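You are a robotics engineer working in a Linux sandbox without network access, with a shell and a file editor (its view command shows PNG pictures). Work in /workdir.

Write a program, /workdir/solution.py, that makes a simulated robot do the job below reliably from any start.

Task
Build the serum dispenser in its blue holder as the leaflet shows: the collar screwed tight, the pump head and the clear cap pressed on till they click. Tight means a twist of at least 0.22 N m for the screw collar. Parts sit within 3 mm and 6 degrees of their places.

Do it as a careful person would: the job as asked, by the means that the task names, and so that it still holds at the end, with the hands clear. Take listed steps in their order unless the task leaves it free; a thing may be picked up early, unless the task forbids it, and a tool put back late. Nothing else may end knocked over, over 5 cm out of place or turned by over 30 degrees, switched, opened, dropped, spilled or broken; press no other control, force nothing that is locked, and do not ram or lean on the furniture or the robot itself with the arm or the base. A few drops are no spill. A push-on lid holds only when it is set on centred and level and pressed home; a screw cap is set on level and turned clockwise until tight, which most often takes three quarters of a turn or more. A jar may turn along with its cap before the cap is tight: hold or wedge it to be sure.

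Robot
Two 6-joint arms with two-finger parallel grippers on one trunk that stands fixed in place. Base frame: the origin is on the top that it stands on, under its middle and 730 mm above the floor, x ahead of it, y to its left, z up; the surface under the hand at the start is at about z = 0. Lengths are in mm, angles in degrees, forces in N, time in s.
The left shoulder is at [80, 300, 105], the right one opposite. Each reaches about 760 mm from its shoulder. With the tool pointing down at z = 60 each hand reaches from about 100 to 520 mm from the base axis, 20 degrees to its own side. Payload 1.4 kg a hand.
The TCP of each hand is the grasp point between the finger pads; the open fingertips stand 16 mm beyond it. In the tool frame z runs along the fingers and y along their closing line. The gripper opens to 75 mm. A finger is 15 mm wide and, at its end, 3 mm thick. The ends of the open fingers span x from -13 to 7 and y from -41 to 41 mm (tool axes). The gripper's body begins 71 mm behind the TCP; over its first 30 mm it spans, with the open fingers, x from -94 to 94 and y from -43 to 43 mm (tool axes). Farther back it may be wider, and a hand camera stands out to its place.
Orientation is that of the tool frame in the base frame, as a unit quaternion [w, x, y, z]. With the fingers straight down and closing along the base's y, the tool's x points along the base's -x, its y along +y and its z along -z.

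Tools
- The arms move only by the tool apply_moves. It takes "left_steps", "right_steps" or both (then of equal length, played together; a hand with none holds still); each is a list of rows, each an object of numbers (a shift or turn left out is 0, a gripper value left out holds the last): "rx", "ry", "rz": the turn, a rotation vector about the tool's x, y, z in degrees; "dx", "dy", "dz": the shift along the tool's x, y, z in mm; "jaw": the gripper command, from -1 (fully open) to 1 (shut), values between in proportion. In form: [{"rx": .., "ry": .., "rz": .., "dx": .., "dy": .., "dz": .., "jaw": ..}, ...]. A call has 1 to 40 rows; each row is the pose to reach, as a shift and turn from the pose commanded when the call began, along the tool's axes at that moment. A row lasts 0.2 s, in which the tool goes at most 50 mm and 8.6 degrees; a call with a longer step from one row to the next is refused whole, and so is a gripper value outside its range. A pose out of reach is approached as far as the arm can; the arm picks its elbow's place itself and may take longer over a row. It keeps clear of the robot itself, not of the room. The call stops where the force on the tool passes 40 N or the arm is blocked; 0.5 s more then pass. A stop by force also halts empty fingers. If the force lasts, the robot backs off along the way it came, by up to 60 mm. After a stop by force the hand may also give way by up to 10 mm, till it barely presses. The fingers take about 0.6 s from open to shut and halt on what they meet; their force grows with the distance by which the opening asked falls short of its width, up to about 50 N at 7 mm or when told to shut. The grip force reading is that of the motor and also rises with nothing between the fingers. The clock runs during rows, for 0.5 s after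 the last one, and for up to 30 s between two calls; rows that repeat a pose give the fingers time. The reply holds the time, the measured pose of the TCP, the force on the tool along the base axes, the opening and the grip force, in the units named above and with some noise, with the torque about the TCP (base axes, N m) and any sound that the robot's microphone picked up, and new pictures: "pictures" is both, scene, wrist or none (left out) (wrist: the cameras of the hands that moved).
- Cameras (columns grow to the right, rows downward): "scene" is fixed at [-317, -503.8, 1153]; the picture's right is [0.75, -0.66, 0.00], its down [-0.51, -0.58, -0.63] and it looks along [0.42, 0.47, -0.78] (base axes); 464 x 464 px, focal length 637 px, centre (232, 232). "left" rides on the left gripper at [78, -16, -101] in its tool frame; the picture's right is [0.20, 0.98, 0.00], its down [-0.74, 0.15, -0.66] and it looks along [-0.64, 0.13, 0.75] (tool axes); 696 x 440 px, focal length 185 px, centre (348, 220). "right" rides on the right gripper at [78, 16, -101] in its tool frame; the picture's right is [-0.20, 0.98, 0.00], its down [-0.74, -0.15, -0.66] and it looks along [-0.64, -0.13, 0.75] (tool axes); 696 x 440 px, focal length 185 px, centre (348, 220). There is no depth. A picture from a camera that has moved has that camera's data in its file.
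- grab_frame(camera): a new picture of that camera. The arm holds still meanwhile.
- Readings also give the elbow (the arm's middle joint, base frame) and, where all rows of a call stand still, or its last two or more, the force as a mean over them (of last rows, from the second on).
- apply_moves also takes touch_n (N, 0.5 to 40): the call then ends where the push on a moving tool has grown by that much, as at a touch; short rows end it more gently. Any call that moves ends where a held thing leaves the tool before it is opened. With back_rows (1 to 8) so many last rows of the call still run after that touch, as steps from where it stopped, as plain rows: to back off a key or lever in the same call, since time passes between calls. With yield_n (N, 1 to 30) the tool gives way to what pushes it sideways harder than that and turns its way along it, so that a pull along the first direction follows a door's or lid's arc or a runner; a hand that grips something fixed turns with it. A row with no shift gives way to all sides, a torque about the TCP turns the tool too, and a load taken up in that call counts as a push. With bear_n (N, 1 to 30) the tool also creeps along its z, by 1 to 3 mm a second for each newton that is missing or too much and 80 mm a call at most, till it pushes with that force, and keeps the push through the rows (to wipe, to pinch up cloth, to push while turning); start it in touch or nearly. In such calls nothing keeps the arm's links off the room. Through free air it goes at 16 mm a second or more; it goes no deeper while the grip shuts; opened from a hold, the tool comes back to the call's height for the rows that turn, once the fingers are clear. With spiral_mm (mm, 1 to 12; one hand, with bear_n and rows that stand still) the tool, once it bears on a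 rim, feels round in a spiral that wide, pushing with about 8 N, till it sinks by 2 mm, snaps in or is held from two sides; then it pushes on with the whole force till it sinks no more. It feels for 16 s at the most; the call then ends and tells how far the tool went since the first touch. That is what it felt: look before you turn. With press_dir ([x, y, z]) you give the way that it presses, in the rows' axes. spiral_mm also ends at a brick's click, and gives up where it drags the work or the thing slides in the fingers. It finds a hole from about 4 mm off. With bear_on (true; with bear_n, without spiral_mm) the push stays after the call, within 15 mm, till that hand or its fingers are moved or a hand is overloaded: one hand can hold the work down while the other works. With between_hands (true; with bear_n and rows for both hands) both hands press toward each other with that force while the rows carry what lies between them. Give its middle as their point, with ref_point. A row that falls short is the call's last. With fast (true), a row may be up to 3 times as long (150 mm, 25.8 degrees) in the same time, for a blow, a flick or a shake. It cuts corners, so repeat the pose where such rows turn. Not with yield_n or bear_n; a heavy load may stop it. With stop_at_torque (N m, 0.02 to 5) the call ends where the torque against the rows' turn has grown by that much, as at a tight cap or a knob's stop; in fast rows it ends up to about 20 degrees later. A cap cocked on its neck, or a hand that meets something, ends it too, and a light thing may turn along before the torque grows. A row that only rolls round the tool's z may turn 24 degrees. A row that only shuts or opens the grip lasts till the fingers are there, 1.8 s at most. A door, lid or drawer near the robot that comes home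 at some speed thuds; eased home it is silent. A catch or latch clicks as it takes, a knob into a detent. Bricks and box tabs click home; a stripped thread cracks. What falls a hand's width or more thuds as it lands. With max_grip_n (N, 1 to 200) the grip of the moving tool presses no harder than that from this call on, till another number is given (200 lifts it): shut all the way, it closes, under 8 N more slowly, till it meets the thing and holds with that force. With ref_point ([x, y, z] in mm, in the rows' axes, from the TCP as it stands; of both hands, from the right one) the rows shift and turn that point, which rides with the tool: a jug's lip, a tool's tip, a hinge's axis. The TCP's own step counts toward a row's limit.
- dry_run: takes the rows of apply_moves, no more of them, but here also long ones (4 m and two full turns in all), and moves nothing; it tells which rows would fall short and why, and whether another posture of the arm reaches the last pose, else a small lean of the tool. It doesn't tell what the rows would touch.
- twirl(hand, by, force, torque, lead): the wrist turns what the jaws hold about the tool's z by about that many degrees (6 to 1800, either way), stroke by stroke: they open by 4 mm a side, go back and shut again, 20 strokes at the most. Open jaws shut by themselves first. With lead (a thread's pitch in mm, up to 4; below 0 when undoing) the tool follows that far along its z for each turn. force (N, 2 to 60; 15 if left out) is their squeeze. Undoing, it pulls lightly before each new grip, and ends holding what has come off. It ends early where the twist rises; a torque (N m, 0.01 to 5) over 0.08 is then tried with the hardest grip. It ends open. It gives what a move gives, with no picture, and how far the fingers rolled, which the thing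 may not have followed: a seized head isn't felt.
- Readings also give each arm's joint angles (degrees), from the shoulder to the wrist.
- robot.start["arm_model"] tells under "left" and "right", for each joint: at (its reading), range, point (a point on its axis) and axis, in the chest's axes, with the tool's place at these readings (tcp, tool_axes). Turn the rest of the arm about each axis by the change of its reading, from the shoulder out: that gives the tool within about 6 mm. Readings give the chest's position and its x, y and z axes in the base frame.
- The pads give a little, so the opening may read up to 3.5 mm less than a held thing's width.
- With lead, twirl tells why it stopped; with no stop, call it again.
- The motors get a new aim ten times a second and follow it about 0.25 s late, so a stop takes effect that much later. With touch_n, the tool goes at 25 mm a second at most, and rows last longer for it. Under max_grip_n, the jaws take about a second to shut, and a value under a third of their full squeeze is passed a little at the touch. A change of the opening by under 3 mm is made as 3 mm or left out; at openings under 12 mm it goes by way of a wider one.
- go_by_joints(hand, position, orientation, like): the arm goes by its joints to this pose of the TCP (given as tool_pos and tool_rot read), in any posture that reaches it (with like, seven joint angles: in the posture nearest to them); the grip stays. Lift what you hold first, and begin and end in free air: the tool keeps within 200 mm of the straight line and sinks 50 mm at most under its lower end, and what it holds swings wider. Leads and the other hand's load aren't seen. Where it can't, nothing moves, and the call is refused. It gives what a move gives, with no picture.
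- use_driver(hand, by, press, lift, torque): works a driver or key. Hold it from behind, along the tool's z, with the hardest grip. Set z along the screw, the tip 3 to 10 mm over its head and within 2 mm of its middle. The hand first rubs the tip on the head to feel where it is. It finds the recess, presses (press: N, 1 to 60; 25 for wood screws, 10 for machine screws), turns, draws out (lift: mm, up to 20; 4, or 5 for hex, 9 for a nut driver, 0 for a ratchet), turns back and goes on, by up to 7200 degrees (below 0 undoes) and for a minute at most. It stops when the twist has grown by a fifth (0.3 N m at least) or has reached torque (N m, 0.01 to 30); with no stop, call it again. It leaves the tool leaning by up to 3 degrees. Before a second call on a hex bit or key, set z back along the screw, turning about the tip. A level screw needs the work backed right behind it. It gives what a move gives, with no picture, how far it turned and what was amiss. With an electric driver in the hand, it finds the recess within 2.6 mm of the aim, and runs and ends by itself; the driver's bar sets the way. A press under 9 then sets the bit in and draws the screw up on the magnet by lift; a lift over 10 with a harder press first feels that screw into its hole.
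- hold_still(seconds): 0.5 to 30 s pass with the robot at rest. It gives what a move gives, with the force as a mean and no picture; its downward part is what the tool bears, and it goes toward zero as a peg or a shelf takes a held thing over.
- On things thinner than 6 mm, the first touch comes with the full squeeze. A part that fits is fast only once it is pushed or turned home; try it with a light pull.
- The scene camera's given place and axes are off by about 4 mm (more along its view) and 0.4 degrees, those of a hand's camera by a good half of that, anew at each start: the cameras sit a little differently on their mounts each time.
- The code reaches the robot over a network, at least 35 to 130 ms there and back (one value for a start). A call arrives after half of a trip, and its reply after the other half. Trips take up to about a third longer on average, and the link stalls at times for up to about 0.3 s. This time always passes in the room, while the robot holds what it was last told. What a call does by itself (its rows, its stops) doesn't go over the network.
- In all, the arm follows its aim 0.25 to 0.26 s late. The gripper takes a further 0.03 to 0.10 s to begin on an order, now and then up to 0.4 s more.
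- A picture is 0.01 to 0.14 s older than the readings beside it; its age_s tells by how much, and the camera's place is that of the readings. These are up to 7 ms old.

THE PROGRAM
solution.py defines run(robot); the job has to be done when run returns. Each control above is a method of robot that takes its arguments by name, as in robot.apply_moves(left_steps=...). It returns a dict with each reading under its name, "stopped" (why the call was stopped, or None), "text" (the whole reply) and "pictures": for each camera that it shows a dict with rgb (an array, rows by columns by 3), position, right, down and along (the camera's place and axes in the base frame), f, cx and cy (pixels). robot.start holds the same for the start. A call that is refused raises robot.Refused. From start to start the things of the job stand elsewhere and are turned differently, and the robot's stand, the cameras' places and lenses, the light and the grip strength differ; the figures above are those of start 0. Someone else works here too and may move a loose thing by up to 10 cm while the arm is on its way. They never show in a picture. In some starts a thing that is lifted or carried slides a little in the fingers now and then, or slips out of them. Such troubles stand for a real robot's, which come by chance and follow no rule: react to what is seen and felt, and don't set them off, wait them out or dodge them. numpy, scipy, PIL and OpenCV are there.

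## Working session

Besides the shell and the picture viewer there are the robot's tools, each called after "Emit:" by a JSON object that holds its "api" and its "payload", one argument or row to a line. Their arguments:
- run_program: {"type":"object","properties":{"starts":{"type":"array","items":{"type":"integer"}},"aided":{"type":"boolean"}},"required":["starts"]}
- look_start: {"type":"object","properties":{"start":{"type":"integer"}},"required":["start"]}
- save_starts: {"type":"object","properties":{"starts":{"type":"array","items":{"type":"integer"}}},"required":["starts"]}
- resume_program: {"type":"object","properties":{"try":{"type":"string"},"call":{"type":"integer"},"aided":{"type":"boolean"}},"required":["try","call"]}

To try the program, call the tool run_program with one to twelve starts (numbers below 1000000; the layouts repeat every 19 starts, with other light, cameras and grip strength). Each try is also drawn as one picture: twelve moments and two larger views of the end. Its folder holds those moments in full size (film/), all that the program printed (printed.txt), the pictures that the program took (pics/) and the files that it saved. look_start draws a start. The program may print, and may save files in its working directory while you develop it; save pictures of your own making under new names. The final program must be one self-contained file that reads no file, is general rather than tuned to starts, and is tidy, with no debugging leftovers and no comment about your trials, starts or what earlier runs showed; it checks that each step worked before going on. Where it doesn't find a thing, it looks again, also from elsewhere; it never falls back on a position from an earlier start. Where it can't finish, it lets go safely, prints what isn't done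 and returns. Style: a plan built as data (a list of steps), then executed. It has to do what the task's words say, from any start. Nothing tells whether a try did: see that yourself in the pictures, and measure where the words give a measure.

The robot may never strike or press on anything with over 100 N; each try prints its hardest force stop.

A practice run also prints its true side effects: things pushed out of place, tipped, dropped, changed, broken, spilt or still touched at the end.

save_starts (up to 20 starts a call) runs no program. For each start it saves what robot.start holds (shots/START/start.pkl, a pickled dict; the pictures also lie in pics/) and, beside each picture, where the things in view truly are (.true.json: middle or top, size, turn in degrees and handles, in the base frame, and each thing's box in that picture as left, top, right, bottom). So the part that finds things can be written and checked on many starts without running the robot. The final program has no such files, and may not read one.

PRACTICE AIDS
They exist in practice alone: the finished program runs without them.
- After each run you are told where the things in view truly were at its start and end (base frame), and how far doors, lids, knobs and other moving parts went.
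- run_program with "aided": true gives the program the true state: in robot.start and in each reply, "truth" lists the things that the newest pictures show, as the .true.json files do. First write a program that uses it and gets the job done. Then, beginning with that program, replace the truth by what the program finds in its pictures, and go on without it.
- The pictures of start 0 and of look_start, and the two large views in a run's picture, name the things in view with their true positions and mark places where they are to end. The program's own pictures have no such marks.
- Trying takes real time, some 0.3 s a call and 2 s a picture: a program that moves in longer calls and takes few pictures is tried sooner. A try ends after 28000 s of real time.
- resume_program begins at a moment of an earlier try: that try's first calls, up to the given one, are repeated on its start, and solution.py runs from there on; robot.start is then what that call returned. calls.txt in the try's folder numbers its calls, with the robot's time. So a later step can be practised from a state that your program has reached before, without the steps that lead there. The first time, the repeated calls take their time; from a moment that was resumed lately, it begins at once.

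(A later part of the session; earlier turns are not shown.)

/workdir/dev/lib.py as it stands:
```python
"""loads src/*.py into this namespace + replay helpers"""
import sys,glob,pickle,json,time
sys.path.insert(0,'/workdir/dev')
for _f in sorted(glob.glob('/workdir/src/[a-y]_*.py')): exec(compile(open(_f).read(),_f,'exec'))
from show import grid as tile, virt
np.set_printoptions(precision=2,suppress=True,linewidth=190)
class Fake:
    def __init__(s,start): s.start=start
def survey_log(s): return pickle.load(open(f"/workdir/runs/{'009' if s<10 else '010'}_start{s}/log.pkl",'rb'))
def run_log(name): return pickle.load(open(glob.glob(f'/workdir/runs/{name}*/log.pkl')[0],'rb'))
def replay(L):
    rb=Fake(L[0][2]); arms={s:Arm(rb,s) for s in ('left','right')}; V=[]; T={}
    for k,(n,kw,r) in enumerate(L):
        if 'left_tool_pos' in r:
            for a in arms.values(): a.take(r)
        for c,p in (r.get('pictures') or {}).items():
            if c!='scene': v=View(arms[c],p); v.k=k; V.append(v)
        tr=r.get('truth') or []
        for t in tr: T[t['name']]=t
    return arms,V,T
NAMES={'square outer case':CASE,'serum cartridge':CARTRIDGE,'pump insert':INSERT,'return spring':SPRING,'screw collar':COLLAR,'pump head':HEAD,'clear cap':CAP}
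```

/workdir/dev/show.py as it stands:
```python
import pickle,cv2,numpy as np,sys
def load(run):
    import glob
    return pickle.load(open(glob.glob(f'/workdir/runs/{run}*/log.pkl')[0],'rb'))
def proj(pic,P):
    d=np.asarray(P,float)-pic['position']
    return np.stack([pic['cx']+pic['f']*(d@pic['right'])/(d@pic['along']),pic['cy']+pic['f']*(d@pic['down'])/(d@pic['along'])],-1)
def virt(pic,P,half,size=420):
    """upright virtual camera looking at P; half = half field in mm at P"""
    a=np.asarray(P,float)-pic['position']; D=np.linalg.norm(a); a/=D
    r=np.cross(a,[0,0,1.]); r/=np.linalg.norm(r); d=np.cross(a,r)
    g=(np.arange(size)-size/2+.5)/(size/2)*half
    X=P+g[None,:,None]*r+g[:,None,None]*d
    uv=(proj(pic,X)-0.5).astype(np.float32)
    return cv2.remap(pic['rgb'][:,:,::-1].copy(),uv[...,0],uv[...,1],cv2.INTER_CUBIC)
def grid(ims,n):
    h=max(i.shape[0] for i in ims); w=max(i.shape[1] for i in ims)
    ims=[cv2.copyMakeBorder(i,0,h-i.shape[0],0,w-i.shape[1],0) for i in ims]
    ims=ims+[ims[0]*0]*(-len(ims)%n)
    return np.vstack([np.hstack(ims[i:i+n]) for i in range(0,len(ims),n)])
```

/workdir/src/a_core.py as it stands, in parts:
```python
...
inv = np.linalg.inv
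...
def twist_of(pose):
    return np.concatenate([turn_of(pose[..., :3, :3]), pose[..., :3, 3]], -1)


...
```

```bash
cd /workdir/dev; python3 - <<'E'
from lib import *
R=pickle.load(open('../runs/014_start0/R.pkl','rb')); c=np.zeros(3); P0=R[0][2]
for d,n,P,q,F in R:
    c+=d; print(d,n,c,twist_of(inv(P0)@P)[3:],(q-R[0][3]),F)
E
```

```text
[0. 0. 0.] 1 [0. 0. 0.] [ 0. -0.  0.] [0. 0. 0. 0. 0. 0.] [ 0.1  1.  -0.4]
[0. 0. 0.] 1 [0. 0. 0.] [ 0. -0.  0.] [0. 0. 0. 0. 0. 0.] [-0.2 -0.1 -1.2]
[0. 0. 0.] 1 [0. 0. 0.] [ 0. -0.  0.] [0. 0. 0. 0. 0. 0.] [ 0.   0.  -0.8]
[0. 0. 0.] 1 [0. 0. 0.] [ 0. -0.  0.] [0. 0. 0. 0. 0. 0.] [-0.4  1.3 -0.4]
[0. 0. 0.] 1 [0. 0. 0.] [-0.07 -0.07  0.02] [ 0.01  0.02 -0.02 -0.    0.    0.01] [-0.3  0.5 -0.5]
[0.4 0.  0. ] 1 [0.4 0.  0. ] [-0.07 -0.07  0.02] [ 0.01  0.02 -0.02 -0.    0.    0.01] [-0.4  1.1  0.7]
[0.4 0.  0. ] 1 [0.8 0.  0. ] [-0.09  0.07 -0.09] [-0.01  0.02 -0.04  0.02 -0.   -0.01] [0.2 0.1 0.6]
[0.4 0.  0. ] 1 [1.2 0.  0. ] [-0.02 -0.   -0.1 ] [ 0.    0.   -0.03  0.02 -0.    0.  ] [ 1.2 -1.1  0.7]
[0.4 0.  0. ] 1 [1.6 0.  0. ] [-0.02 -0.   -0.1 ] [ 0.    0.   -0.03  0.02 -0.    0.  ] [ 0.6 -0.7  0.5]
[0.4 0.  0. ] 1 [2. 0. 0.] [-0.02 -0.   -0.1 ] [ 0.    0.   -0.03  0.02 -0.    0.  ] [ 0.7 -0.8 -0.3]
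[0.4 0.  0. ] 1 [2.4 0.  0. ] [ 0.83 -0.06 -0.18] [ 0.01 -0.18  0.18 -0.    0.    0.01] [ 0.7 -1.1  0.8]
[0.4 0.  0. ] 1 [2.8 0.  0. ] [ 0.85 -0.06 -0.08] [-0.02 -0.09  0.11  0.09 -0.05 -0.02] [0.  0.  0.1]
[-0.4 -0.  -0. ] 1 [2.4 0.  0. ] [ 0.91 -0.13 -0.1 ] [-0.   -0.1   0.12  0.08 -0.05 -0.  ] [ 0.7 -0.5 -0.2]
[-0.4 -0.  -0. ] 1 [2. 0. 0.] [ 0.99 -0.07 -0.11] [-0.02 -0.12  0.14  0.08 -0.05 -0.01] [ 0.8 -0.6 -0.5]
[-0.4 -0.  -0. ] 1 [1.6 0.  0. ] [0.83 0.02 0.12] [-0.03 -0.08  0.14  0.04 -0.05 -0.03] [-1.1  1.  -0.9]
[-0.4 -0.  -0. ] 1 [1.2 0.  0. ] [ 1.12 -0.08 -0.14] [-0.02 -0.15  0.17  0.09 -0.05 -0.01] [ 0.8  0.4 -1. ]
[-0.4 -0.  -0. ] 1 [0.8 0.  0. ] [ 0.88  0.   -0.3 ] [-0.03 -0.1   0.07  0.13 -0.05 -0.03] [ 0.2 -0.3 -0.5]
[-0.4 -0.  -0. ] 1 [0.4 0.  0. ] [ 0.88  0.   -0.3 ] [-0.03 -0.1   0.07  0.13 -0.05 -0.03] [ 0.5  0.2 -0.5]
[-0.4 -0.  -0. ] 1 [0. 0. 0.] [ 0.74  0.01 -0.27] [-0.03 -0.07  0.04  0.13 -0.05 -0.03] [-0.2 -0.4 -0.7]
[0.  0.4 0. ] 1 [0.  0.4 0. ] [ 0.81  0.08 -0.28] [-0.05 -0.09  0.06  0.13 -0.06 -0.04] [-0.5  0.7 -0.1]
[0.  0.4 0. ] 1 [0.  0.8 0. ] [ 0.81  0.08 -0.28] [-0.05 -0.09  0.06  0.13 -0.06 -0.04] [0.4 0.5 0.1]
[0.  0.4 0. ] 1 [0.  1.2 0. ] [ 0.76  0.66 -0.08] [-0.16 -0.06  0.08  0.09 -0.08 -0.15] [ 0.3 -0.5 -0.4]
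[0.  0.4 0. ] 1 [0.  1.6 0. ] [ 0.76  0.66 -0.08] [-0.07 -0.12  0.14  0.03  0.09 -0.08] [-0.7  0.6  0.3]
[0.  0.4 0. ] 1 [0. 2. 0.] [ 0.78  1.08 -0.1 ] [-0.16 -0.12  0.14  0.03  0.07 -0.17] [ 0.   1.  -0.7]
[0.  0.4 0. ] 1 [0.  2.4 0. ] [ 0.78  1.08 -0.1 ] [-0.16 -0.12  0.14  0.03  0.07 -0.17] [-0.4 -0.1 -0.8]
[0.  0.4 0. ] 1 [0.  2.8 0. ] [ 0.73  1.72 -0.2 ] [-0.29 -0.11  0.11  0.06  0.04 -0.29] [-1.3  0.  -0.4]
[-0.  -0.4 -0. ] 1 [0.  2.4 0. ] [ 0.77  0.44 -0.28] [-0.01 -0.13  0.1   0.07  0.08 -0.27] [ 0.   0.3 -1.3]
[-0.  -0.4 -0. ] 1 [0. 2. 0.] [ 0.83  1.14 -0.21] [-0.17 -0.14  0.13  0.05  0.07 -0.18] [-1.5 -0.2 -0.6]
[-0.  -0.4 -0. ] 1 [0.  1.6 0. ] [-0.55  0.29 -0.6 ] [ 0.03  0.15 -0.31  0.21  0.08 -0.24] [ 1.3 -0.7  1. ]
[-0.  -0.4 -0. ] 1 [0.  1.2 0. ] [-0.55  1.   -0.83] [-0.13  0.15 -0.36  0.26  0.07 -0.24] [-0.6 -0.3  0.3]
[-0.  -0.4 -0. ] 1 [0.  0.8 0. ] [-0.52  0.36 -0.82] [-0.    0.14 -0.35  0.26  0.09 -0.12] [-1.1  1.1 -0.6]
[-0.  -0.4 -0. ] 1 [0.  0.4 0. ] [-0.52  0.36 -0.82] [-0.    0.14 -0.35  0.26  0.09 -0.12] [ 0.2  0.9 -0.1]
[-0.  -0.4 -0. ] 1 [0. 0. 0.] [-0.65  0.17 -0.37] [ 0.04  0.18 -0.3   0.17  0.1  -0.08] [-0.3  1.3 -1.3]
[0.  0.  0.4] 1 [0.  0.  0.4] [-0.65  0.17 -0.37] [ 0.04  0.18 -0.3   0.17  0.1  -0.08] [-0.3  1.5 -1.4]
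[0.  0.  0.4] 1 [0.  0.  0.8] [-0.85 -0.03 -0.22] [ 0.08  0.23 -0.32  0.14  0.11 -0.04] [ 0.7 -0.3  1. ]
[0.  0.  0.4] 1 [0.  0.  1.2] [-0.93 -0.15  0.11] [ 0.11  0.25 -0.28  0.08  0.12 -0.01] [-0.3  1.6 -0.7]
[0.  0.  0.4] 1 [0.  0.  1.6] [-0.79 -0.16  0.08] [ 0.11  0.22 -0.25  0.08  0.12 -0.01] [ 0.5 -0.2  0.7]
[0.  0.  0.4] 1 [0. 0. 2.] [-0.77 -0.16  0.17] [ 0.11  0.22 -0.22  0.05  0.12 -0.01] [-0.3  0.5 -0.1]
[0.  0.  0.4] 1 [0.  0.  2.4] [-0.47  0.16  1.43] [-0.04  0.24  0.05 -0.18 -0.06 -0.14] [ 0.5  0.1 -0.4]
[0.  0.  0.4] 1 [0.  0.  2.8] [-0.84 -0.17  1.52] [ 0.06  0.22  0.07 -0.29  0.   -0.05] [-0.3  1.1 -0.5]
[-0.  -0.  -0.4] 1 [0.  0.  2.4] [-0.73  0.18  1.59] [-0.02  0.2   0.12 -0.32 -0.   -0.02] [ 0.2 -1.5  0.6]
[-0.  -0.  -0.4] 1 [0. 0. 2.] [-0.7  -0.18  1.49] [ 0.06  0.19  0.1  -0.29  0.   -0.05] [-0.5  0.6 -0.3]
[-0.  -0.  -0.4] 1 [0.  0.  1.6] [-0.68 -0.18  1.59] [ 0.06  0.19  0.13 -0.31  0.   -0.05] [ 1.5  0.  -0.3]
[-0.  -0.  -0.4] 1 [0.  0.  1.2] [-0.66  0.1   1.58] [-0.01  0.18  0.14 -0.32 -0.   -0.01] [-0.1  0.5 -0.1]
[-0.  -0.  -0.4] 1 [0.  0.  0.8] [-0.48 -0.26  1.55] [ 0.05  0.24  0.07 -0.21 -0.05 -0.05] [ 0.2 -0.1  0.8]
[-0.  -0.  -0.4] 1 [0.  0.  0.4] [-0.37 -0.42  1.42] [ 0.07  0.21  0.08 -0.19 -0.03  0.07] [ 0.   0.8 -0.5]
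[-0.  -0.  -0.4] 1 [0. 0. 0.] [-0.37 -0.42  1.42] [ 0.08  0.21  0.08 -0.18 -0.04 -0.03] [ 0.9  0.3 -0.8]
[0. 0. 0.] 5 [0. 0. 0.] [-0.35 -0.14  1.41] [ 0.01  0.21  0.09 -0.19 -0.04  0.01] [-0.7  0.4  0. ]
[0. 0. 0.] 5 [0. 0. 0.] [-0.35 -0.14  1.41] [ 0.01  0.21  0.09 -0.19 -0.04  0.01] [ 0.7 -0.7  0.2]
[0. 0. 0.] 5 [0. 0. 0.] [-0.35 -0.14  1.41] [ 0.01  0.21  0.09 -0.19 -0.04  0.01] [ 0.8 -0.9  0.3]
[0. 0. 0.] 5 [0. 0. 0.] [-0.35 -0.14  1.41] [ 0.01  0.21  0.09 -0.19 -0.04  0.01] [0.5 0.  0.8]
[0.4 0.  0. ] 5 [0.4 0.  0. ] [-0.28 -0.07  1.4 ] [-0.    0.19  0.1  -0.19 -0.05  0.  ] [ 0.4 -0.2 -0.2]
[0.4 0.  0. ] 5 [0.8 0.  0. ] [-0.28 -0.07  1.4 ] [-0.    0.19  0.1  -0.19 -0.05  0.  ] [ 1.2 -1.4  0.4]
[0.4 0.  0. ] 5 [1.2 0.  0. ] [ 0.06 -0.05  0.6 ] [ 0.01  0.    0.14 -0.14  0.    0.01] [-0.3  0.8  1.3]
[0.4 0.  0. ] 5 [1.6 0.  0. ] [ 0.06 -0.05  0.6 ] [ 0.01  0.    0.14 -0.14  0.    0.01] [ 0.7 -0.8 -0.6]
[0.4 0.  0. ] 5 [2. 0. 0.] [ 0.19 -0.06  0.57] [ 0.01 -0.03  0.17 -0.14  0.    0.01] [-0.3 -0.1  0.5]
[0.4 0.  0. ] 5 [2.4 0.  0. ] [ 1.25 -0.12  0.75] [-0.   -0.16  0.38 -0.12 -0.05  0.  ] [-0.5  0.2  0. ]
[-0.4 -0.  -0. ] 5 [2. 0. 0.] [ 1.31 -0.2   0.74] [ 0.01 -0.17  0.4  -0.12 -0.04  0.01] [ 1.1 -0.7  1. ]
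[-0.4 -0.  -0. ] 5 [1.6 0.  0. ] [ 1.37 -0.27  0.73] [ 0.03 -0.18  0.41 -0.12 -0.04  0.03] [ 0.7 -0.5 -0.6]
[-0.4 -0.  -0. ] 5 [1.2 0.  0. ] [ 1.37 -0.27  0.73] [ 0.03 -0.18  0.41 -0.12 -0.04  0.03] [ 0.5 -0.4 -0.8]
[-0.4 -0.  -0. ] 5 [0.8 0.  0. ] [ 1.3  -0.34  0.74] [ 0.04 -0.17  0.39 -0.12 -0.04  0.04] [-0.1 -0.2  0. ]
[-0.4 -0.  -0. ] 5 [0.4 0.  0. ] [ 1.28 -0.34  0.65] [ 0.04 -0.17  0.37 -0.1  -0.04  0.04] [-0.6  0.1  0.3]
[-0.4 -0.  -0. ] 5 [0. 0. 0.] [ 0.99 -0.26  0.3 ] [ 0.05 -0.21  0.32 -0.12  0.01  0.05] [ 0.   0.1 -0.3]
```

```bash
cd /workdir && ls -la . src dev runs && wc -l src/*.py && cat dev/mk.sh
```

```text
.:
total 88
drwxr-xr-x  8 agent agent  4096 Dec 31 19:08 .
drwxr-xr-x 22 root  root   4096 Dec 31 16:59 ..
drwxr-xr-x  3 agent agent  4096 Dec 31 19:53 dev
drwxr-xr-x  2 agent agent  4096 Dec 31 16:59 pics
drwxr-xr-x 34 agent agent  4096 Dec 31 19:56 runs
drwxr-xr-x 21 agent agent  4096 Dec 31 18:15 shots
-rw-r--r--  1 agent agent 57248 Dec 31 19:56 solution.py
drwxr-xr-x  2 agent agent  4096 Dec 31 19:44 src
drwxr-xr-x  3 agent agent  4096 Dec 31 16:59 start0

dev:
total 705840
drwxr-xr-x 3 agent agent      4096 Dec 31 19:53 .
drwxr-xr-x 8 agent agent      4096 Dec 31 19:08 ..
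drwxr-xr-x 2 agent agent      4096 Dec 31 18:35 __pycache__
-rw-r--r-- 1 agent agent      2007 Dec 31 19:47 a.txt
-rw-r--r-- 1 agent agent      2229 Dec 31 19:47 b.txt
-rw-r--r-- 1 agent agent      1244 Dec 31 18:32 base.py
-rw-r--r-- 1 agent agent    178763 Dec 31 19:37 bench_0.pkl
-rw-r--r-- 1 agent agent    172703 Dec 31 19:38 bench_1.pkl
-rw-r--r-- 1 agent agent    160431 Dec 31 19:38 bench_10.pkl
-rw-r--r-- 1 agent agent    122999 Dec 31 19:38 bench_11.pkl
-rw-r--r-- 1 agent agent    155606 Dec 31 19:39 bench_12.pkl
-rw-r--r-- 1 agent agent    181724 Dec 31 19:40 bench_13.pkl
-rw-r--r-- 1 agent agent    171789 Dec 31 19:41 bench_14.pkl
-rw-r--r-- 1 agent agent    169037 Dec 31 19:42 bench_15.pkl
-rw-r--r-- 1 agent agent    183770 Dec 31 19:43 bench_16.pkl
-rw-r--r-- 1 agent agent    161472 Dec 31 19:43 bench_17.pkl
-rw-r--r-- 1 agent agent    133939 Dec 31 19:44 bench_18.pkl
-rw-r--r-- 1 agent agent    163599 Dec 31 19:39 bench_2.pkl
-rw-r--r-- 1 agent agent    187015 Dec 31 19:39 bench_3.pkl
-rw-r--r-- 1 agent agent    165309 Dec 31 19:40 bench_4.pkl
-rw-r--r-- 1 agent agent    155993 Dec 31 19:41 bench_5.pkl
-rw-r--r-- 1 agent agent    182961 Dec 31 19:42 bench_6.pkl
-rw-r--r-- 1 agent agent    175523 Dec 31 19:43 bench_7.pkl
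-rw-r--r-- 1 agent agent    165108 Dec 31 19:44 bench_8.pkl
-rw-r--r-- 1 agent agent    190623 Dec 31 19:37 bench_9.pkl
-rw-r--r-- 1 agent agent      1977 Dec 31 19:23 cal_0.pkl
-rw-r--r-- 1 agent agent      1977 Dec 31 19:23 cal_1.pkl
-rw-r--r-- 1 agent agent      1977 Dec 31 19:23 cal_10.pkl
-rw-r--r-- 1 agent agent      1977 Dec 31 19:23 cal_11.pkl
-rw-r--r-- 1 agent agent      1977 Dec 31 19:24 cal_12.pkl
-rw-r--r-- 1 agent agent      1977 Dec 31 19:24 cal_13.pkl
-rw-r--r-- 1 agent agent      1977 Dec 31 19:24 cal_14.pkl
-rw-r--r-- 1 agent agent      1977 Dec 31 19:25 cal_15.pkl
-rw-r--r-- 1 agent agent      1977 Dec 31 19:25 cal_16.pkl
-rw-r--r-- 1 agent agent      1977 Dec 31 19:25 cal_17.pkl
-rw-r--r-- 1 agent agent      1977 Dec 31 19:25 cal_18.pkl
-rw-r--r-- 1 agent agent      1977 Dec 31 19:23 cal_2.pkl
-rw-r--r-- 1 agent agent      1977 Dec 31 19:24 cal_3.pkl
-rw-r--r-- 1 agent agent      1977 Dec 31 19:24 cal_4.pkl
-rw-r--r-- 1 agent agent      1977 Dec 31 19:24 cal_5.pkl
-rw-r--r-- 1 agent agent      1977 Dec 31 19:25 cal_6.pkl
-rw-r--r-- 1 agent agent      1977 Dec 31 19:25 cal_7.pkl
-rw-r--r-- 1 agent agent      1977 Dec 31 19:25 cal_8.pkl
-rw-r--r-- 1 agent agent      1977 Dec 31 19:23 cal_9.pkl
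-rw-r--r-- 1 agent agent      2094 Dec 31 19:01 carve.py
-rw-r--r-- 1 agent agent   2077832 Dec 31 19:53 ck_012_48.pkl
-rw-r--r-- 1 agent agent     48058 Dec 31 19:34 cloud_0.pkl
-rw-r--r-- 1 agent agent     55594 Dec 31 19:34 cloud_1.pkl
-rw-r--r-- 1 agent agent      3921 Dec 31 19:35 cloud_11.pkl
-rw-r--r-- 1 agent agent     47050 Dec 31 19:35 cloud_12.pkl
-rw-r--r-- 1 agent agent     42514 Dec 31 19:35 cloud_14.pkl
-rw-r--r-- 1 agent agent     10234 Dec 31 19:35 cloud_18.pkl
-rw-r--r-- 1 agent agent     51610 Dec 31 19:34 cloud_3.pkl
-rw-r--r-- 1 agent agent     25210 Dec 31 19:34 cloud_4.pkl
-rw-r--r-- 1 agent agent     69763 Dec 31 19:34 cloud_9.pkl
-rw-r--r-- 1 agent agent       301 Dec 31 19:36 d1.py
-rw-r--r-- 1 agent agent      4342 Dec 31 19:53 d2.py
-rw-r--r-- 1 agent agent      5002 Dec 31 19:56 d3.py
-rw-r--r-- 1 agent agent       629 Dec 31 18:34 ex.py
-rw-r--r-- 1 agent agent      2195 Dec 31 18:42 fitk.py
-rw-r--r-- 1 agent agent      2309 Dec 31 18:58 fitk2.py
-rw-r--r-- 1 agent agent       485 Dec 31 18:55 g1.py
-rw-r--r-- 1 agent agent       600 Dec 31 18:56 g2.py
-rw-r--r-- 1 agent agent       974 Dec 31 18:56 g3.py
-rw-r--r-- 1 agent agent      5174 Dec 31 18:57 g4.py
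-rw-r--r-- 1 agent agent      2066 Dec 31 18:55 gauge.py
-rw-r--r-- 1 agent agent      5277 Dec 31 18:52 geo.py
-rw-r--r-- 1 agent agent      2889 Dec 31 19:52 hook.py
-rw-r--r-- 1 agent agent       898 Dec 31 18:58 hs.py
-rw-r--r-- 1 agent agent      1313 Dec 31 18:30 kin.py
-rw-r--r-- 1 agent agent       704 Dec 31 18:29 lay.py
-rw-r--r-- 1 agent agent      1156 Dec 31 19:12 lib.py
-rw-r--r-- 1 agent agent   3363564 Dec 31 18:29 m0.png
-rw-r--r-- 1 agent agent   3113278 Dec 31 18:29 m1.png
-rw-r--r-- 1 agent agent      2134 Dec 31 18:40 mask_left.png
-rw-r--r-- 1 agent agent      2132 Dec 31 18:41 mask_right.png
-rwxr-xr-x 1 agent agent       163 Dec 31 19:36 mk.sh
-rw-r--r-- 1 agent agent      2091 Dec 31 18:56 models.py
-rw-r--r-- 1 agent agent       399 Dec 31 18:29 mont.py
-rw-r--r-- 1 agent agent      1878 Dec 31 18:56 obj1.pkl
-rw-r--r-- 1 agent agent      1933 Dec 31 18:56 obj2.pkl
-rw-r--r-- 1 agent agent      1797 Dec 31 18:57 obj3.pkl
-rw-r--r-- 1 agent agent   2225855 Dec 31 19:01 occ.npy
-rw-r--r-- 1 agent agent   6823216 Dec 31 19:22 ra.pkl
-rw-r--r-- 1 agent agent   7260260 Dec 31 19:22 rb.pkl
-rw-r--r-- 1 agent agent       609 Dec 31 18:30 reach.py
-rw-r--r-- 1 agent agent      6440 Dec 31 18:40 sfm.py
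-rw-r--r-- 1 agent agent       481 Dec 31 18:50 sfm2.py
-rw-r--r-- 1 agent agent  84714749 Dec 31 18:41 sfm_005.pkl
-rw-r--r-- 1 agent agent  94150257 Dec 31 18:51 sfm_geo.pkl
-rw-r--r-- 1 agent agent  94207876 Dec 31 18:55 sfm_geo2.pkl
-rw-r--r-- 1 agent agent 230206565 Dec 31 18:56 sfm_geo3.pkl
-rw-r--r-- 1 agent agent  94233933 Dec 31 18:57 sfm_geo4_0.pkl
-rw-r--r-- 1 agent agent  94233933 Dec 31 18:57 sfm_geo4_1.pkl
-rw-r--r-- 1 agent agent      1071 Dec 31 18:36 show.py
-rw-r--r-- 1 agent agent     13143 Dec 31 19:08 survey_solution.py
-rw-r--r-- 1 agent agent       631 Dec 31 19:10 sv.py
-rw-r--r-- 1 agent agent      1671 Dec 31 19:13 t1.py
-rw-r--r-- 1 agent agent       977 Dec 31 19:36 t10.py
-rw-r--r-- 1 agent agent      1412 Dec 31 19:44 t11.py
-rw-r--r-- 1 agent agent      1776 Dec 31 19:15 t2.py
-rw-r--r-- 1 agent agent       950 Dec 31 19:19 t3.py
-rw-r--r-- 1 agent agent      2086 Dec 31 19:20 t4.py
-rw-r--r-- 1 agent agent       824 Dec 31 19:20 t5.py
-rw-r--r-- 1 agent agent       624 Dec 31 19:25 t6.py
-rw-r--r-- 1 agent agent      2021 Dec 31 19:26 t7.py
-rw-r--r-- 1 agent agent       837 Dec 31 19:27 t8.py
-rw-r--r-- 1 agent agent       896 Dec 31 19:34 t9.py
-rw-r--r-- 1 agent agent   1243623 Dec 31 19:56 v.png
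-rw-r--r-- 1 agent agent    986810 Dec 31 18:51 v2.png

runs:
total 136
drwxr-xr-x 34 agent agent 4096 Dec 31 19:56 .
drwxr-xr-x  8 agent agent 4096 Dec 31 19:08 ..
drwxr-xr-x  3 agent agent 4096 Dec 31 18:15 002_start1
drwxr-xr-x  4 agent agent 4096 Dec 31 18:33 003_start0
drwxr-xr-x  4 agent agent 4096 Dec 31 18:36 004_start0
drwxr-xr-x  4 agent agent 4096 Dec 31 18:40 005_start0
drwxr-xr-x  4 agent agent 4096 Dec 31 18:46 006_start0
drwxr-xr-x  4 agent agent 4096 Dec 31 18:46 006_start1
drwxr-xr-x  4 agent agent 4096 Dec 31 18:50 007_start0
drwxr-xr-x  4 agent agent 4096 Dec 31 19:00 008_start0
drwxr-xr-x  4 agent agent 4096 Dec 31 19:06 009_start0
drwxr-xr-x  4 agent agent 4096 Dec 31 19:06 009_start1
drwxr-xr-x  4 agent agent 4096 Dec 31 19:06 009_start2
drwxr-xr-x  4 agent agent 4096 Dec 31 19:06 009_start3
drwxr-xr-x  4 agent agent 4096 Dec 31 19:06 009_start4
drwxr-xr-x  4 agent agent 4096 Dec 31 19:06 009_start5
drwxr-xr-x  4 agent agent 4096 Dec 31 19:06 009_start6
drwxr-xr-x  4 agent agent 4096 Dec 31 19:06 009_start7
drwxr-xr-x  4 agent agent 4096 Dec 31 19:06 009_start8
drwxr-xr-x  4 agent agent 4096 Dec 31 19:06 009_start9
drwxr-xr-x  4 agent agent 4096 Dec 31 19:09 010_start10
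drwxr-xr-x  4 agent agent 4096 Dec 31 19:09 010_start11
drwxr-xr-x  4 agent agent 4096 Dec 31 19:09 010_start12
drwxr-xr-x  4 agent agent 4096 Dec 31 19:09 010_start13
drwxr-xr-x  4 agent agent 4096 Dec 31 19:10 010_start14
drwxr-xr-x  4 agent agent 4096 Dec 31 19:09 010_start15
drwxr-xr-x  4 agent agent 4096 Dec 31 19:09 010_start16
drwxr-xr-x  4 agent agent 4096 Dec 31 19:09 010_start17
drwxr-xr-x  4 agent agent 4096 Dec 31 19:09 010_start18
drwxr-xr-x  4 agent agent 4096 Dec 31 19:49 011_start0
drwxr-xr-x  4 agent agent 4096 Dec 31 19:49 011_start1
drwxr-xr-x  4 agent agent 4096 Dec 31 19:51 012_start0
drwxr-xr-x  4 agent agent 4096 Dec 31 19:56 013_start0
drwxr-xr-x  4 agent agent 4096 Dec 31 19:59 014_start0

src:
total 68
drwxr-xr-x 2 agent agent  4096 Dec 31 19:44 .
drwxr-xr-x 8 agent agent  4096 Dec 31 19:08 ..
-rw-r--r-- 1 agent agent 11101 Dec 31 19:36 a_core.py
-rw-r--r-- 1 agent agent  6571 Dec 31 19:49 b_shapes.py
-rw-r--r-- 1 agent agent 14252 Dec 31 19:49 c_vision.py
-rw-r--r-- 1 agent agent  3374 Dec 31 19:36 d_calib.py
-rw-r--r-- 1 agent agent  7040 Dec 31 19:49 e_bench.py
-rw-r--r-- 1 agent agent  6600 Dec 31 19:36 f_plan.py
-rw-r--r-- 1 agent agent   419 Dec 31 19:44 g_parts.py
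  250 src/a_core.py
  145 src/b_shapes.py
  262 src/c_vision.py
   65 src/d_calib.py
  143 src/e_bench.py
  136 src/f_plan.py
   10 src/g_parts.py
 1011 total
#!/bin/bash
# usage: mk.sh driver.py  -> solution.py = src + hook + driver
cat /workdir/src/[a-y]_*.py /workdir/dev/hook.py /workdir/dev/$1 > /workdir/solution.py
```

```bash
cd /workdir && cat src/a_core.py src/b_shapes.py
```

```text
"""Builds the serum dispenser in its blue holder, part by part as the leaflet shows.

The arms' readings are off by degrees, so each arm first calibrates itself on the
holder and the parts. Every part is then found, gripped, measured in the fingers,
lined up over the stack by the hand camera, put in, and checked where it sits.
Lengths are in mm, angles in degrees, forces in N. Poses are 4 x 4 matrices.
"""
from dataclasses import dataclass
from functools import cache, cached_property
from itertools import combinations

import cv2
import numpy as np
from scipy.spatial import cKDTree
from scipy.spatial.transform import Rotation

UP = np.array([0.0, 0.0, 1.0])
inv = np.linalg.inv


class Failed(Exception):
    """A step, or one attempt at it, did not work."""


# ------------------------------------------------------------------ poses

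def frame(axes, at):
    axes, at = np.asarray(axes, float), np.asarray(at, float)
    pose = np.zeros(np.broadcast_shapes(axes.shape[:-2], at.shape[:-1]) + (4, 4))
    pose[..., :3, :3], pose[..., :3, 3], pose[..., 3, 3] = axes, at, 1
    return pose


def turn(vector):
    vector = np.asarray(vector, float)
    matrices = Rotation.from_rotvec(vector.reshape(-1, 3), degrees=True).as_matrix()
    return matrices.reshape(vector.shape + (3,))


def turn_of(axes):
    vectors = Rotation.from_matrix(axes.reshape(-1, 3, 3)).as_rotvec(degrees=True)
    return vectors.reshape(axes.shape[:-1])


def twist(vector):
    """The pose made of a rotation vector and a shift."""
    vector = np.asarray(vector, float)
    return frame(turn(vector[..., :3]), vector[..., 3:])


def twist_of(pose):
    return np.concatenate([turn_of(pose[..., :3, :3]), pose[..., :3, 3]], -1)


def shift(x=0.0, y=0.0, z=0.0):
    return frame(np.eye(3), np.stack(np.broadcast_arrays(x, y, z), -1))


def upright(at, yaw=0.0):
    return frame(turn(np.multiply.outer(yaw, UP)), at)


def hand_pose(at, yaw, pitch):
    """Fingers down, camera looking toward yaw, fingers leaning that way by pitch."""
    lean = frame(turn(np.multiply.outer(180.0 - np.asarray(pitch), [0, 1, 0])), np.zeros(3))
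    return upright(at, yaw) @ lean


def carry(pose, points):
    return points @ np.swapaxes(pose[..., :3, :3], -1, -2) + pose[..., None, :3, 3]


def unit(vectors):
    return vectors / np.maximum(np.linalg.norm(vectors, axis=-1, keepdims=True), 1e-9)


def bearing(vector):
    return np.degrees(np.arctan2(vector[..., 1], vector[..., 0]))


def wrap(angle, period=360.0):
    return (angle + period / 2) % period - period / 2


def tilt_of(pose):
    return float(np.degrees(np.arccos(np.clip(pose[2, 2], -1, 1))))


def grid(*axes):
    return np.stack(np.meshgrid(*axes, indexing="ij"), -1).reshape(-1, len(axes))


# ------------------------------------------------------------------ arms

JAW_SPAN = 75.0
ROWS_PER_CALL = 40
LINK_MASSES = np.array([1.3, 1.0, 0.8, 0.9])
CARRIED_BY_JOINT = np.array([1, 2, 3, 5])[None] >= np.arange(6)[:, None]

# How an arm may differ from its readings: usual value and spread of each kind of error.
OFFSETS, BASE, MOUNT, SAG, PLAY = slice(0, 6), slice(6, 12), slice(12, 18), slice(18, 24), 24
USUAL_ERRORS = np.r_[np.zeros(18), 0, 0.03, 0.1, 0.17, 0.5, 0, 0.13]
ERROR_SPREAD = np.r_[[2.0] * 6, 0.8, 0.8, 0.01, 8, 8, 3, [0.25] * 3, [2.5] * 3,
                     0.01, 0.02, 0.04, 0.08, 0.3, 0.01, 0.04]


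class Arm:
    """One arm: its kinematics, its calibration and its moves to true poses."""

    def __init__(self, robot, side):
        self.robot, self.side = robot, side
        start = robot.start
        model = start["arm_model"][side]
        chest = frame(np.transpose(start["chest axes"]), start["chest position"])
        self.joints = [i for i, axis in enumerate(model["axis"]) if any(axis)]
        self.zero = np.array(model["at"])[self.joints]
        self.limits = np.array(model["range"])[self.joints]
        self.pivots = carry(chest, np.array(model["point"])[self.joints])
        self.axes = unit(np.array(model["axis"])[self.joints] @ chest[:3, :3].T)
        self.tool_at_zero = chest @ frame(turn(turn_of(np.transpose(model["tool_axes"]))), model["tcp"])
        self.foot = self.pivots[0] * [1, 1, 0]
        self.outward = np.sign(self.foot[1])
        self.held, self.grip = None, np.eye(4)
        self.errors = USUAL_ERRORS.copy()
        self.q, self.slack, self.opening = self.zero, 0.0, JAW_SPAN
        self.take(start)
        self.lens = inv(self.read) @ lens_pose(start["pictures"][side])

    def chain(self, q):
        """The tool's pose and the joints' pivots and axes at joint angles q."""
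        link = frame(np.eye(3), np.zeros(q.shape[:-1] + (3,)))
        pivots, axes = [], []
        for j, (pivot, axis) in enumerate(zip(self.pivots, self.axes)):
            pivots.append(link[..., :3, :3] @ pivot + link[..., :3, 3])
            axes.append(link[..., :3, :3] @ axis)
            spin = turn((q[..., j, None] - self.zero[j]) * axis)
            link = link @ frame(spin, pivot - spin @ pivot)
        return link @ self.tool_at_zero, np.stack(pivots, -2), np.stack(axes, -2)

    def true_chain(self, q, slack=0.0, errors=None):
        """As chain, with joint offsets, sag, gear play and the base's error put in."""
        errors = self.errors if errors is None else errors
        tool, pivots, axes = self.chain(q)
        middles = np.stack([pivots[..., 1:3, :].mean(-2), pivots[..., 2:4, :].mean(-2),
                            pivots[..., 4, :], tool[..., :3, 3] - 90 * tool[..., :3, 2]], -2)
        levers = np.cross(middles[..., None, :, :] - pivots[..., None, :], -UP * 9.81e-3)
        torques = ((levers * axes[..., None, :]).sum(-1) * LINK_MASSES * CARRIED_BY_JOINT).sum(-1)
        bent = q + errors[..., OFFSETS] + errors[..., SAG] * torques
        bent[..., 0] -= errors[..., PLAY] * slack
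        tool, pivots, axes = self.chain(bent)
        return shift(*self.foot) @ twist(errors[..., BASE]) @ shift(*-self.foot) @ tool, pivots, axes

    def solve(self, poses, seed=None, chain=None):
        """Joint angles for the poses, and how far inside the joints' limits they lie."""
        chain = chain or self.true_chain
        if seed is None:
            seed = np.broadcast_to([0.0, 15, 95, 55, 90, 0], poses.shape[:-2] + (6,)).copy()
            swing = bearing(poses[..., :3, 3] - self.foot) - bearing(self.tool_at_zero[:3, 3] - self.foot)
            seed[..., 0] = self.zero[0] + swing * self.axes[0, 2]
        q = np.array(seed, float)
        for _ in range(30):
            tool, pivots, axes = chain(q)
            spin = np.radians(turn_of(poses[..., :3, :3] @ np.swapaxes(tool[..., :3, :3], -1, -2)))
            miss = np.concatenate([poses[..., :3, 3] - tool[..., :3, 3], 200 * spin], -1)
            if np.abs(miss).max() < 0.02:
                break
            rates = np.concatenate([np.cross(axes, tool[..., None, :3, 3] - pivots), 200 * axes], -1)
            normal = rates @ np.swapaxes(rates, -1, -2) + 30 * np.eye(6)
            step = np.degrees(np.linalg.solve(normal, rates @ miss[..., None]))[..., 0]
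            q = q + step / np.maximum(1, np.abs(step).max(-1, keepdims=True) / 20)
        room = np.minimum(q - self.limits[:, 0], self.limits[:, 1] - q)
        room[..., 2] = np.minimum(room[..., 2], q[..., 2] - 20)
        return q, np.where(np.abs(miss).max(-1) < 0.5, room.min(-1), -90.0)

    def take(self, reply):
        """Takes in the readings of a reply."""
        self.reply = reply
        w, x, y, z = reply[self.side + "_tool_rot"]
        self.read = frame(Rotation.from_quat([x, y, z, w]).as_matrix(), reply[self.side + "_tool_pos"])
        q = self.solve(self.read, np.array(reply[self.side + "_joint angles"])[self.joints], self.chain)[0]
        self.slack = float(np.clip(self.slack + (q[0] - self.q[0]) / USUAL_ERRORS[PLAY], -1, 1))
        self.q = q
        self.width = reply[self.side + "_gripper_width"]
        self.force = np.array(reply[self.side + "_contact_force"])
        return reply

    @property
    def pose(self):
        return self.true_chain(self.q, self.slack)[0]

    @property
    def mount(self):
        return self.lens @ twist(self.errors[MOUNT])

    def play(self, steps, **options):
        """Plays poses given relative to the present command, as rows."""
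        jaw = float(np.clip(1 - 2 * self.opening / JAW_SPAN, -1, 1))
        rows = [dict(zip(("rx", "ry", "rz", "dx", "dy", "dz"), map(float, row)), jaw=jaw)
                for row in twist_of(np.asarray(steps))]
        return self.take(self.robot.apply_moves(**{self.side + "_steps": rows}, **options))

    def path(self, goal, speed, start=None):
        """Eased poses to the goal, swinging round the arm's foot and keeping the hand's lean."""
        start = self.pose if start is None else start
        ends = []
        for pose in (start, goal):
            reach = pose[:3, 3] - self.foot
            yaw = bearing(pose[:3, 1]) - 90
            lean = turn(-yaw * UP) @ pose[:3, :3]
            ends.append((np.array([np.hypot(*reach[:2]), bearing(reach), reach[2],
                                   wrap(yaw - bearing(reach))]), lean))
        (first, lean), (last, last_lean) = ends
        change, bend = last - first, turn_of(lean.T @ last_lean)
        length = np.linalg.norm([change[0], np.radians(change[1]) * max(first[0], last[0]), change[2]])
        angle = max(abs(change[1] + change[3]), abs(change[3])) + np.linalg.norm(bend)
        count = int(np.ceil(1.5 * max(length / speed, angle / 7.0, 0.1)))
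        share = np.arange(1, count + 1) / count
        share = (share ** 2 * (3 - 2 * share))[:, None]
        radius, swing, height, yaw = (first + share * change).T
        at = self.foot + np.c_[radius * np.cos(np.radians(swing)), radius * np.sin(np.radians(swing)), height]
        return upright(at, swing + yaw) @ frame(lean @ turn(share * bend), np.zeros(3))

    def move(self, goal, speed=35.0, **options):
        """Moves to a true pose; speed is in mm a row."""
        reads = self.chain(self.solve(self.path(goal, speed))[0])[0]
        reads = np.concatenate([reads, reads[-1:]])
        origin = self.read
        for first in range(0, len(reads), ROWS_PER_CALL):
            part = reads[first:first + ROWS_PER_CALL]
            if self.play(inv(origin) @ part, **options)["stopped"]:
                break
            origin = part[-1]
        return self.reply["stopped"]

    def settle(self, goal, within=0.6, tries=8):
        """Nudges the soft arm until it rests at the goal."""
        for _ in range(tries):
            miss = twist_of(inv(self.pose) @ goal)
            if np.linalg.norm(miss[3:]) < within and np.linalg.norm(miss[:3]) < 0.8:
                break
            self.play([twist(miss * min(0.9, 20 / np.linalg.norm(miss[3:]), 6 / np.linalg.norm(miss[:3])))])

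    def set_jaw(self, opening, force=200, rows=4):
        self.opening = opening
        self.play([np.eye(4)] * rows, max_grip_n=force)


def lens_pose(picture):
    axes = np.c_[picture["right"], picture["down"], picture["along"]]
    return frame(turn(turn_of(axes)), picture["position"])


# ------------------------------------------------------------------ shapes

@dataclass(frozen=True)
class Section:
    """A level cut through a thing: a rectangle with rounded corners."""
    x: float
    y: float
    corner: float
    at: tuple = (0.0, 0.0)

    def distance(self, points):
        over = np.abs(points[..., :2] - self.at) - [self.x - self.corner, self.y - self.corner]
        return np.linalg.norm(np.maximum(over, 0), axis=-1) + np.minimum(over.max(-1), 0) - self.corner

    @cache
    def border(self):
        angles = np.radians(np.arange(0.5, 361))
        outward = np.c_[np.cos(angles), np.sin(angles)]
        return self.at + self.corner * outward + np.sign(outward) * [self.x - self.corner, self.y - self.corner]

    @cache
    def rim(self, z):
        """Evenly spaced points round the section at height z, with their tangents."""
        border = self.border()
        run = np.r_[0, np.cumsum(np.linalg.norm(np.diff(border, axis=0), axis=1))]
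        count = int(np.clip(run[-1] / 2.5, 12, 48))
        marks = (np.arange(count)[:, None] + [0.5, 0.45, 0.55]) * run[-1] / count
        x, y = (np.interp(marks, run, side) for side in border.T)
        points = np.stack([x, y, np.full_like(x, z)], -1)
        return points[:, 0], unit(points[:, 2] - points[:, 1])

    def flanks(self, bottom, top, eye):
        """Points on the two upright lines that bound the section as the eye sees it."""
        border = self.border()
        aside = wrap(bearing(border - eye[:2]) - bearing(-eye))
        count = int(np.clip((top - bottom) / 3, 1, 14))
        heights = bottom + (np.arange(count) + 0.5) * (top - bottom) / count
        points = np.array([[*border[i], z] for i in (aside.argmin(), aside.argmax()) for z in heights])
        return points, np.broadcast_to(UP, points.shape)


def disc(radius, at=(0.0, 0.0)):
    return Section(radius, radius, radius, at)


def square(half, corner=0.0):
    return Section(half, half, corner)


@dataclass(frozen=True)
class Shape:
    """A thing that stands on its origin."""
    name: str
    solids: tuple           # (section, bottom, top), from the foot up
    rims: tuple             # (section, height) of the edges that show
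    patches: tuple          # (radius, height) of the rings where its tone shows
    tone: tuple             # the ranges of its brightness, red, blue and roughness against the table's
    bore: tuple = None      # (section, bottom) of the opening in its top
    symmetry: float = 0.0   # the turn after which it looks the same, 0 if it is round

    @property
    def height(self):
        return self.solids[-1][2]

    @property
    def radius(self):
        return max(np.linalg.norm(section.border(), axis=1).max() for section, _, _ in self.solids)

    def distance(self, points, hollow=False):
        z = points[..., 2]
        gap = np.min([np.maximum(section.distance(points), np.maximum(bottom - z, z - top))
                      for section, bottom, top in self.solids], axis=0)
        if hollow and self.bore:
            gap = np.maximum(gap, np.minimum(-self.bore[0].distance(points), z - self.bore[1]))
        return gap

    def outline(self, eye):
        curves = [section.rim(z) for section, z in self.rims]
        curves += [section.flanks(bottom, top, eye) for section, bottom, top in self.solids if top - bottom > 4]
        return tuple(np.concatenate(part) for part in zip(*curves))


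ANY = (-9.0, 9.0)
PLATE, SOCKET, BODY = Section(40.1, 48.1, 4.0), square(29, 2.5), square(19.8, 3.8)
HOLDER = Shape("holder",
               solids=((PLATE, 0, 5.4), (SOCKET, 5.4, 37.5)),
               rims=((PLATE, 0.5), (PLATE, 5.4), (SOCKET, 37.5), (square(23), 38),
                     *((disc(4, (x, y)), 6.8) for x in (-31.1, 31.1) for y in (-39.1, 39.1))),
               patches=((27, 37.5), (33, 30), (38, 5)), tone=(ANY, (-0.65, -0.12), (0.25, 0.7), ANY),
               bore=(square(23), 6), symmetry=180)
CASE = Shape("case",
             solids=((BODY, 0, 71.8), (disc(18.1), 71.8, 82)),
             rims=((BODY, 0.2), (BODY, 71.8), (disc(17.7), 81.8), (disc(16.1), 82)),
             patches=((20, 12), (20, 30), (20, 66)), tone=(ANY, (0.12, 0.5), (0.2, 0.7), ANY),
             bore=(disc(16.1), 3), symmetry=90)
CARTRIDGE = Shape("cartridge",
                  solids=((disc(14.95), 0, 88),),
                  rims=((disc(14.95), 0.9), (disc(15), 72), (disc(15), 88), (disc(8.05), 87.2)),
                  patches=((15, 15), (15, 38), (15, 60)), tone=(ANY, (0.2, 0.42), (0, 0.15), ANY),
                  bore=(disc(9), 70))
INSERT = Shape("pump insert",
               solids=((disc(7.7), 0, 14), (disc(14.5), 14, 15.5), (disc(9), 15.5, 25.3), (disc(2.85), 25.3, 45.5)),
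               rims=((disc(7.7), 0.7), (disc(14.5), 14), (disc(14.6), 15.5), (disc(8.9), 25.3),
                     (disc(2.85), 26.3), (disc(2.85), 45)),
               patches=((11.5, 15.5), (6, 25)), tone=((0.08, 0.8), (-0.03, 0.05), (-0.08, 0), ANY))
COLLAR = Shape("collar",
               solids=((disc(20.7), 0, 24), (disc(17.5), 24, 30.7)),
               rims=((disc(20.7), 0.8), (disc(20.6), 24), (disc(17.5), 30.7), (disc(9.25), 30.7)),
               patches=((20.7, 6), (20.7, 16), (14, 31)), tone=(ANY, (0.1, 0.3), (-0.8, -0.25), ANY),
               bore=(disc(9.25), 0))
SPRING = Shape("spring",
               solids=((disc(5.8), 0, 12),),
               rims=((disc(5.9), 0), (disc(6), 12), (disc(3.2), 12)),
               patches=((5, 12), (6, 8), (0, 12)), tone=(ANY, (-0.05, 0.06), (-0.1, 0.03), (0.07, 0.8)),
               bore=(disc(3.2), 0))
HEAD = Shape("pump head",
             solids=((disc(10.8), 0, 23.3), (disc(9.5), 23.3, 25)),
             rims=((disc(10.8), 0.3), (disc(10.9), 23.3), (disc(2.65), 25.2)),
             patches=((11, 7), (11, 17), (7, 25)), tone=((-2.5, -0.5), (-0.07, 0.08), (-0.07, 0.07), ANY))
CAP = Shape("cap",
            solids=((disc(19.9), 0, 42),),
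            rims=((disc(20.2), -0.1), (disc(20.2), 2.4), (disc(19.1), 42)),
            patches=((20, 12), (20, 22), (20, 32)), tone=((-0.5, 0.05), (0.025, 0.11), (0.02, 0.11), ANY))


@dataclass(eq=False)
class Thing:
    shape: Shape
    pose: np.ndarray

    @property
    def at(self):
        return self.pose[:3, 3]

    @property
    def middle(self):
        return self.at + self.pose[:3, 2] * self.shape.height / 2

    def distance(self, points, hollow=False):
        return self.shape.distance((points - self.at) @ self.pose[:3, :3], hollow)

    def moved(self, motion):
        return Thing(self.shape, motion @ self.pose)
```

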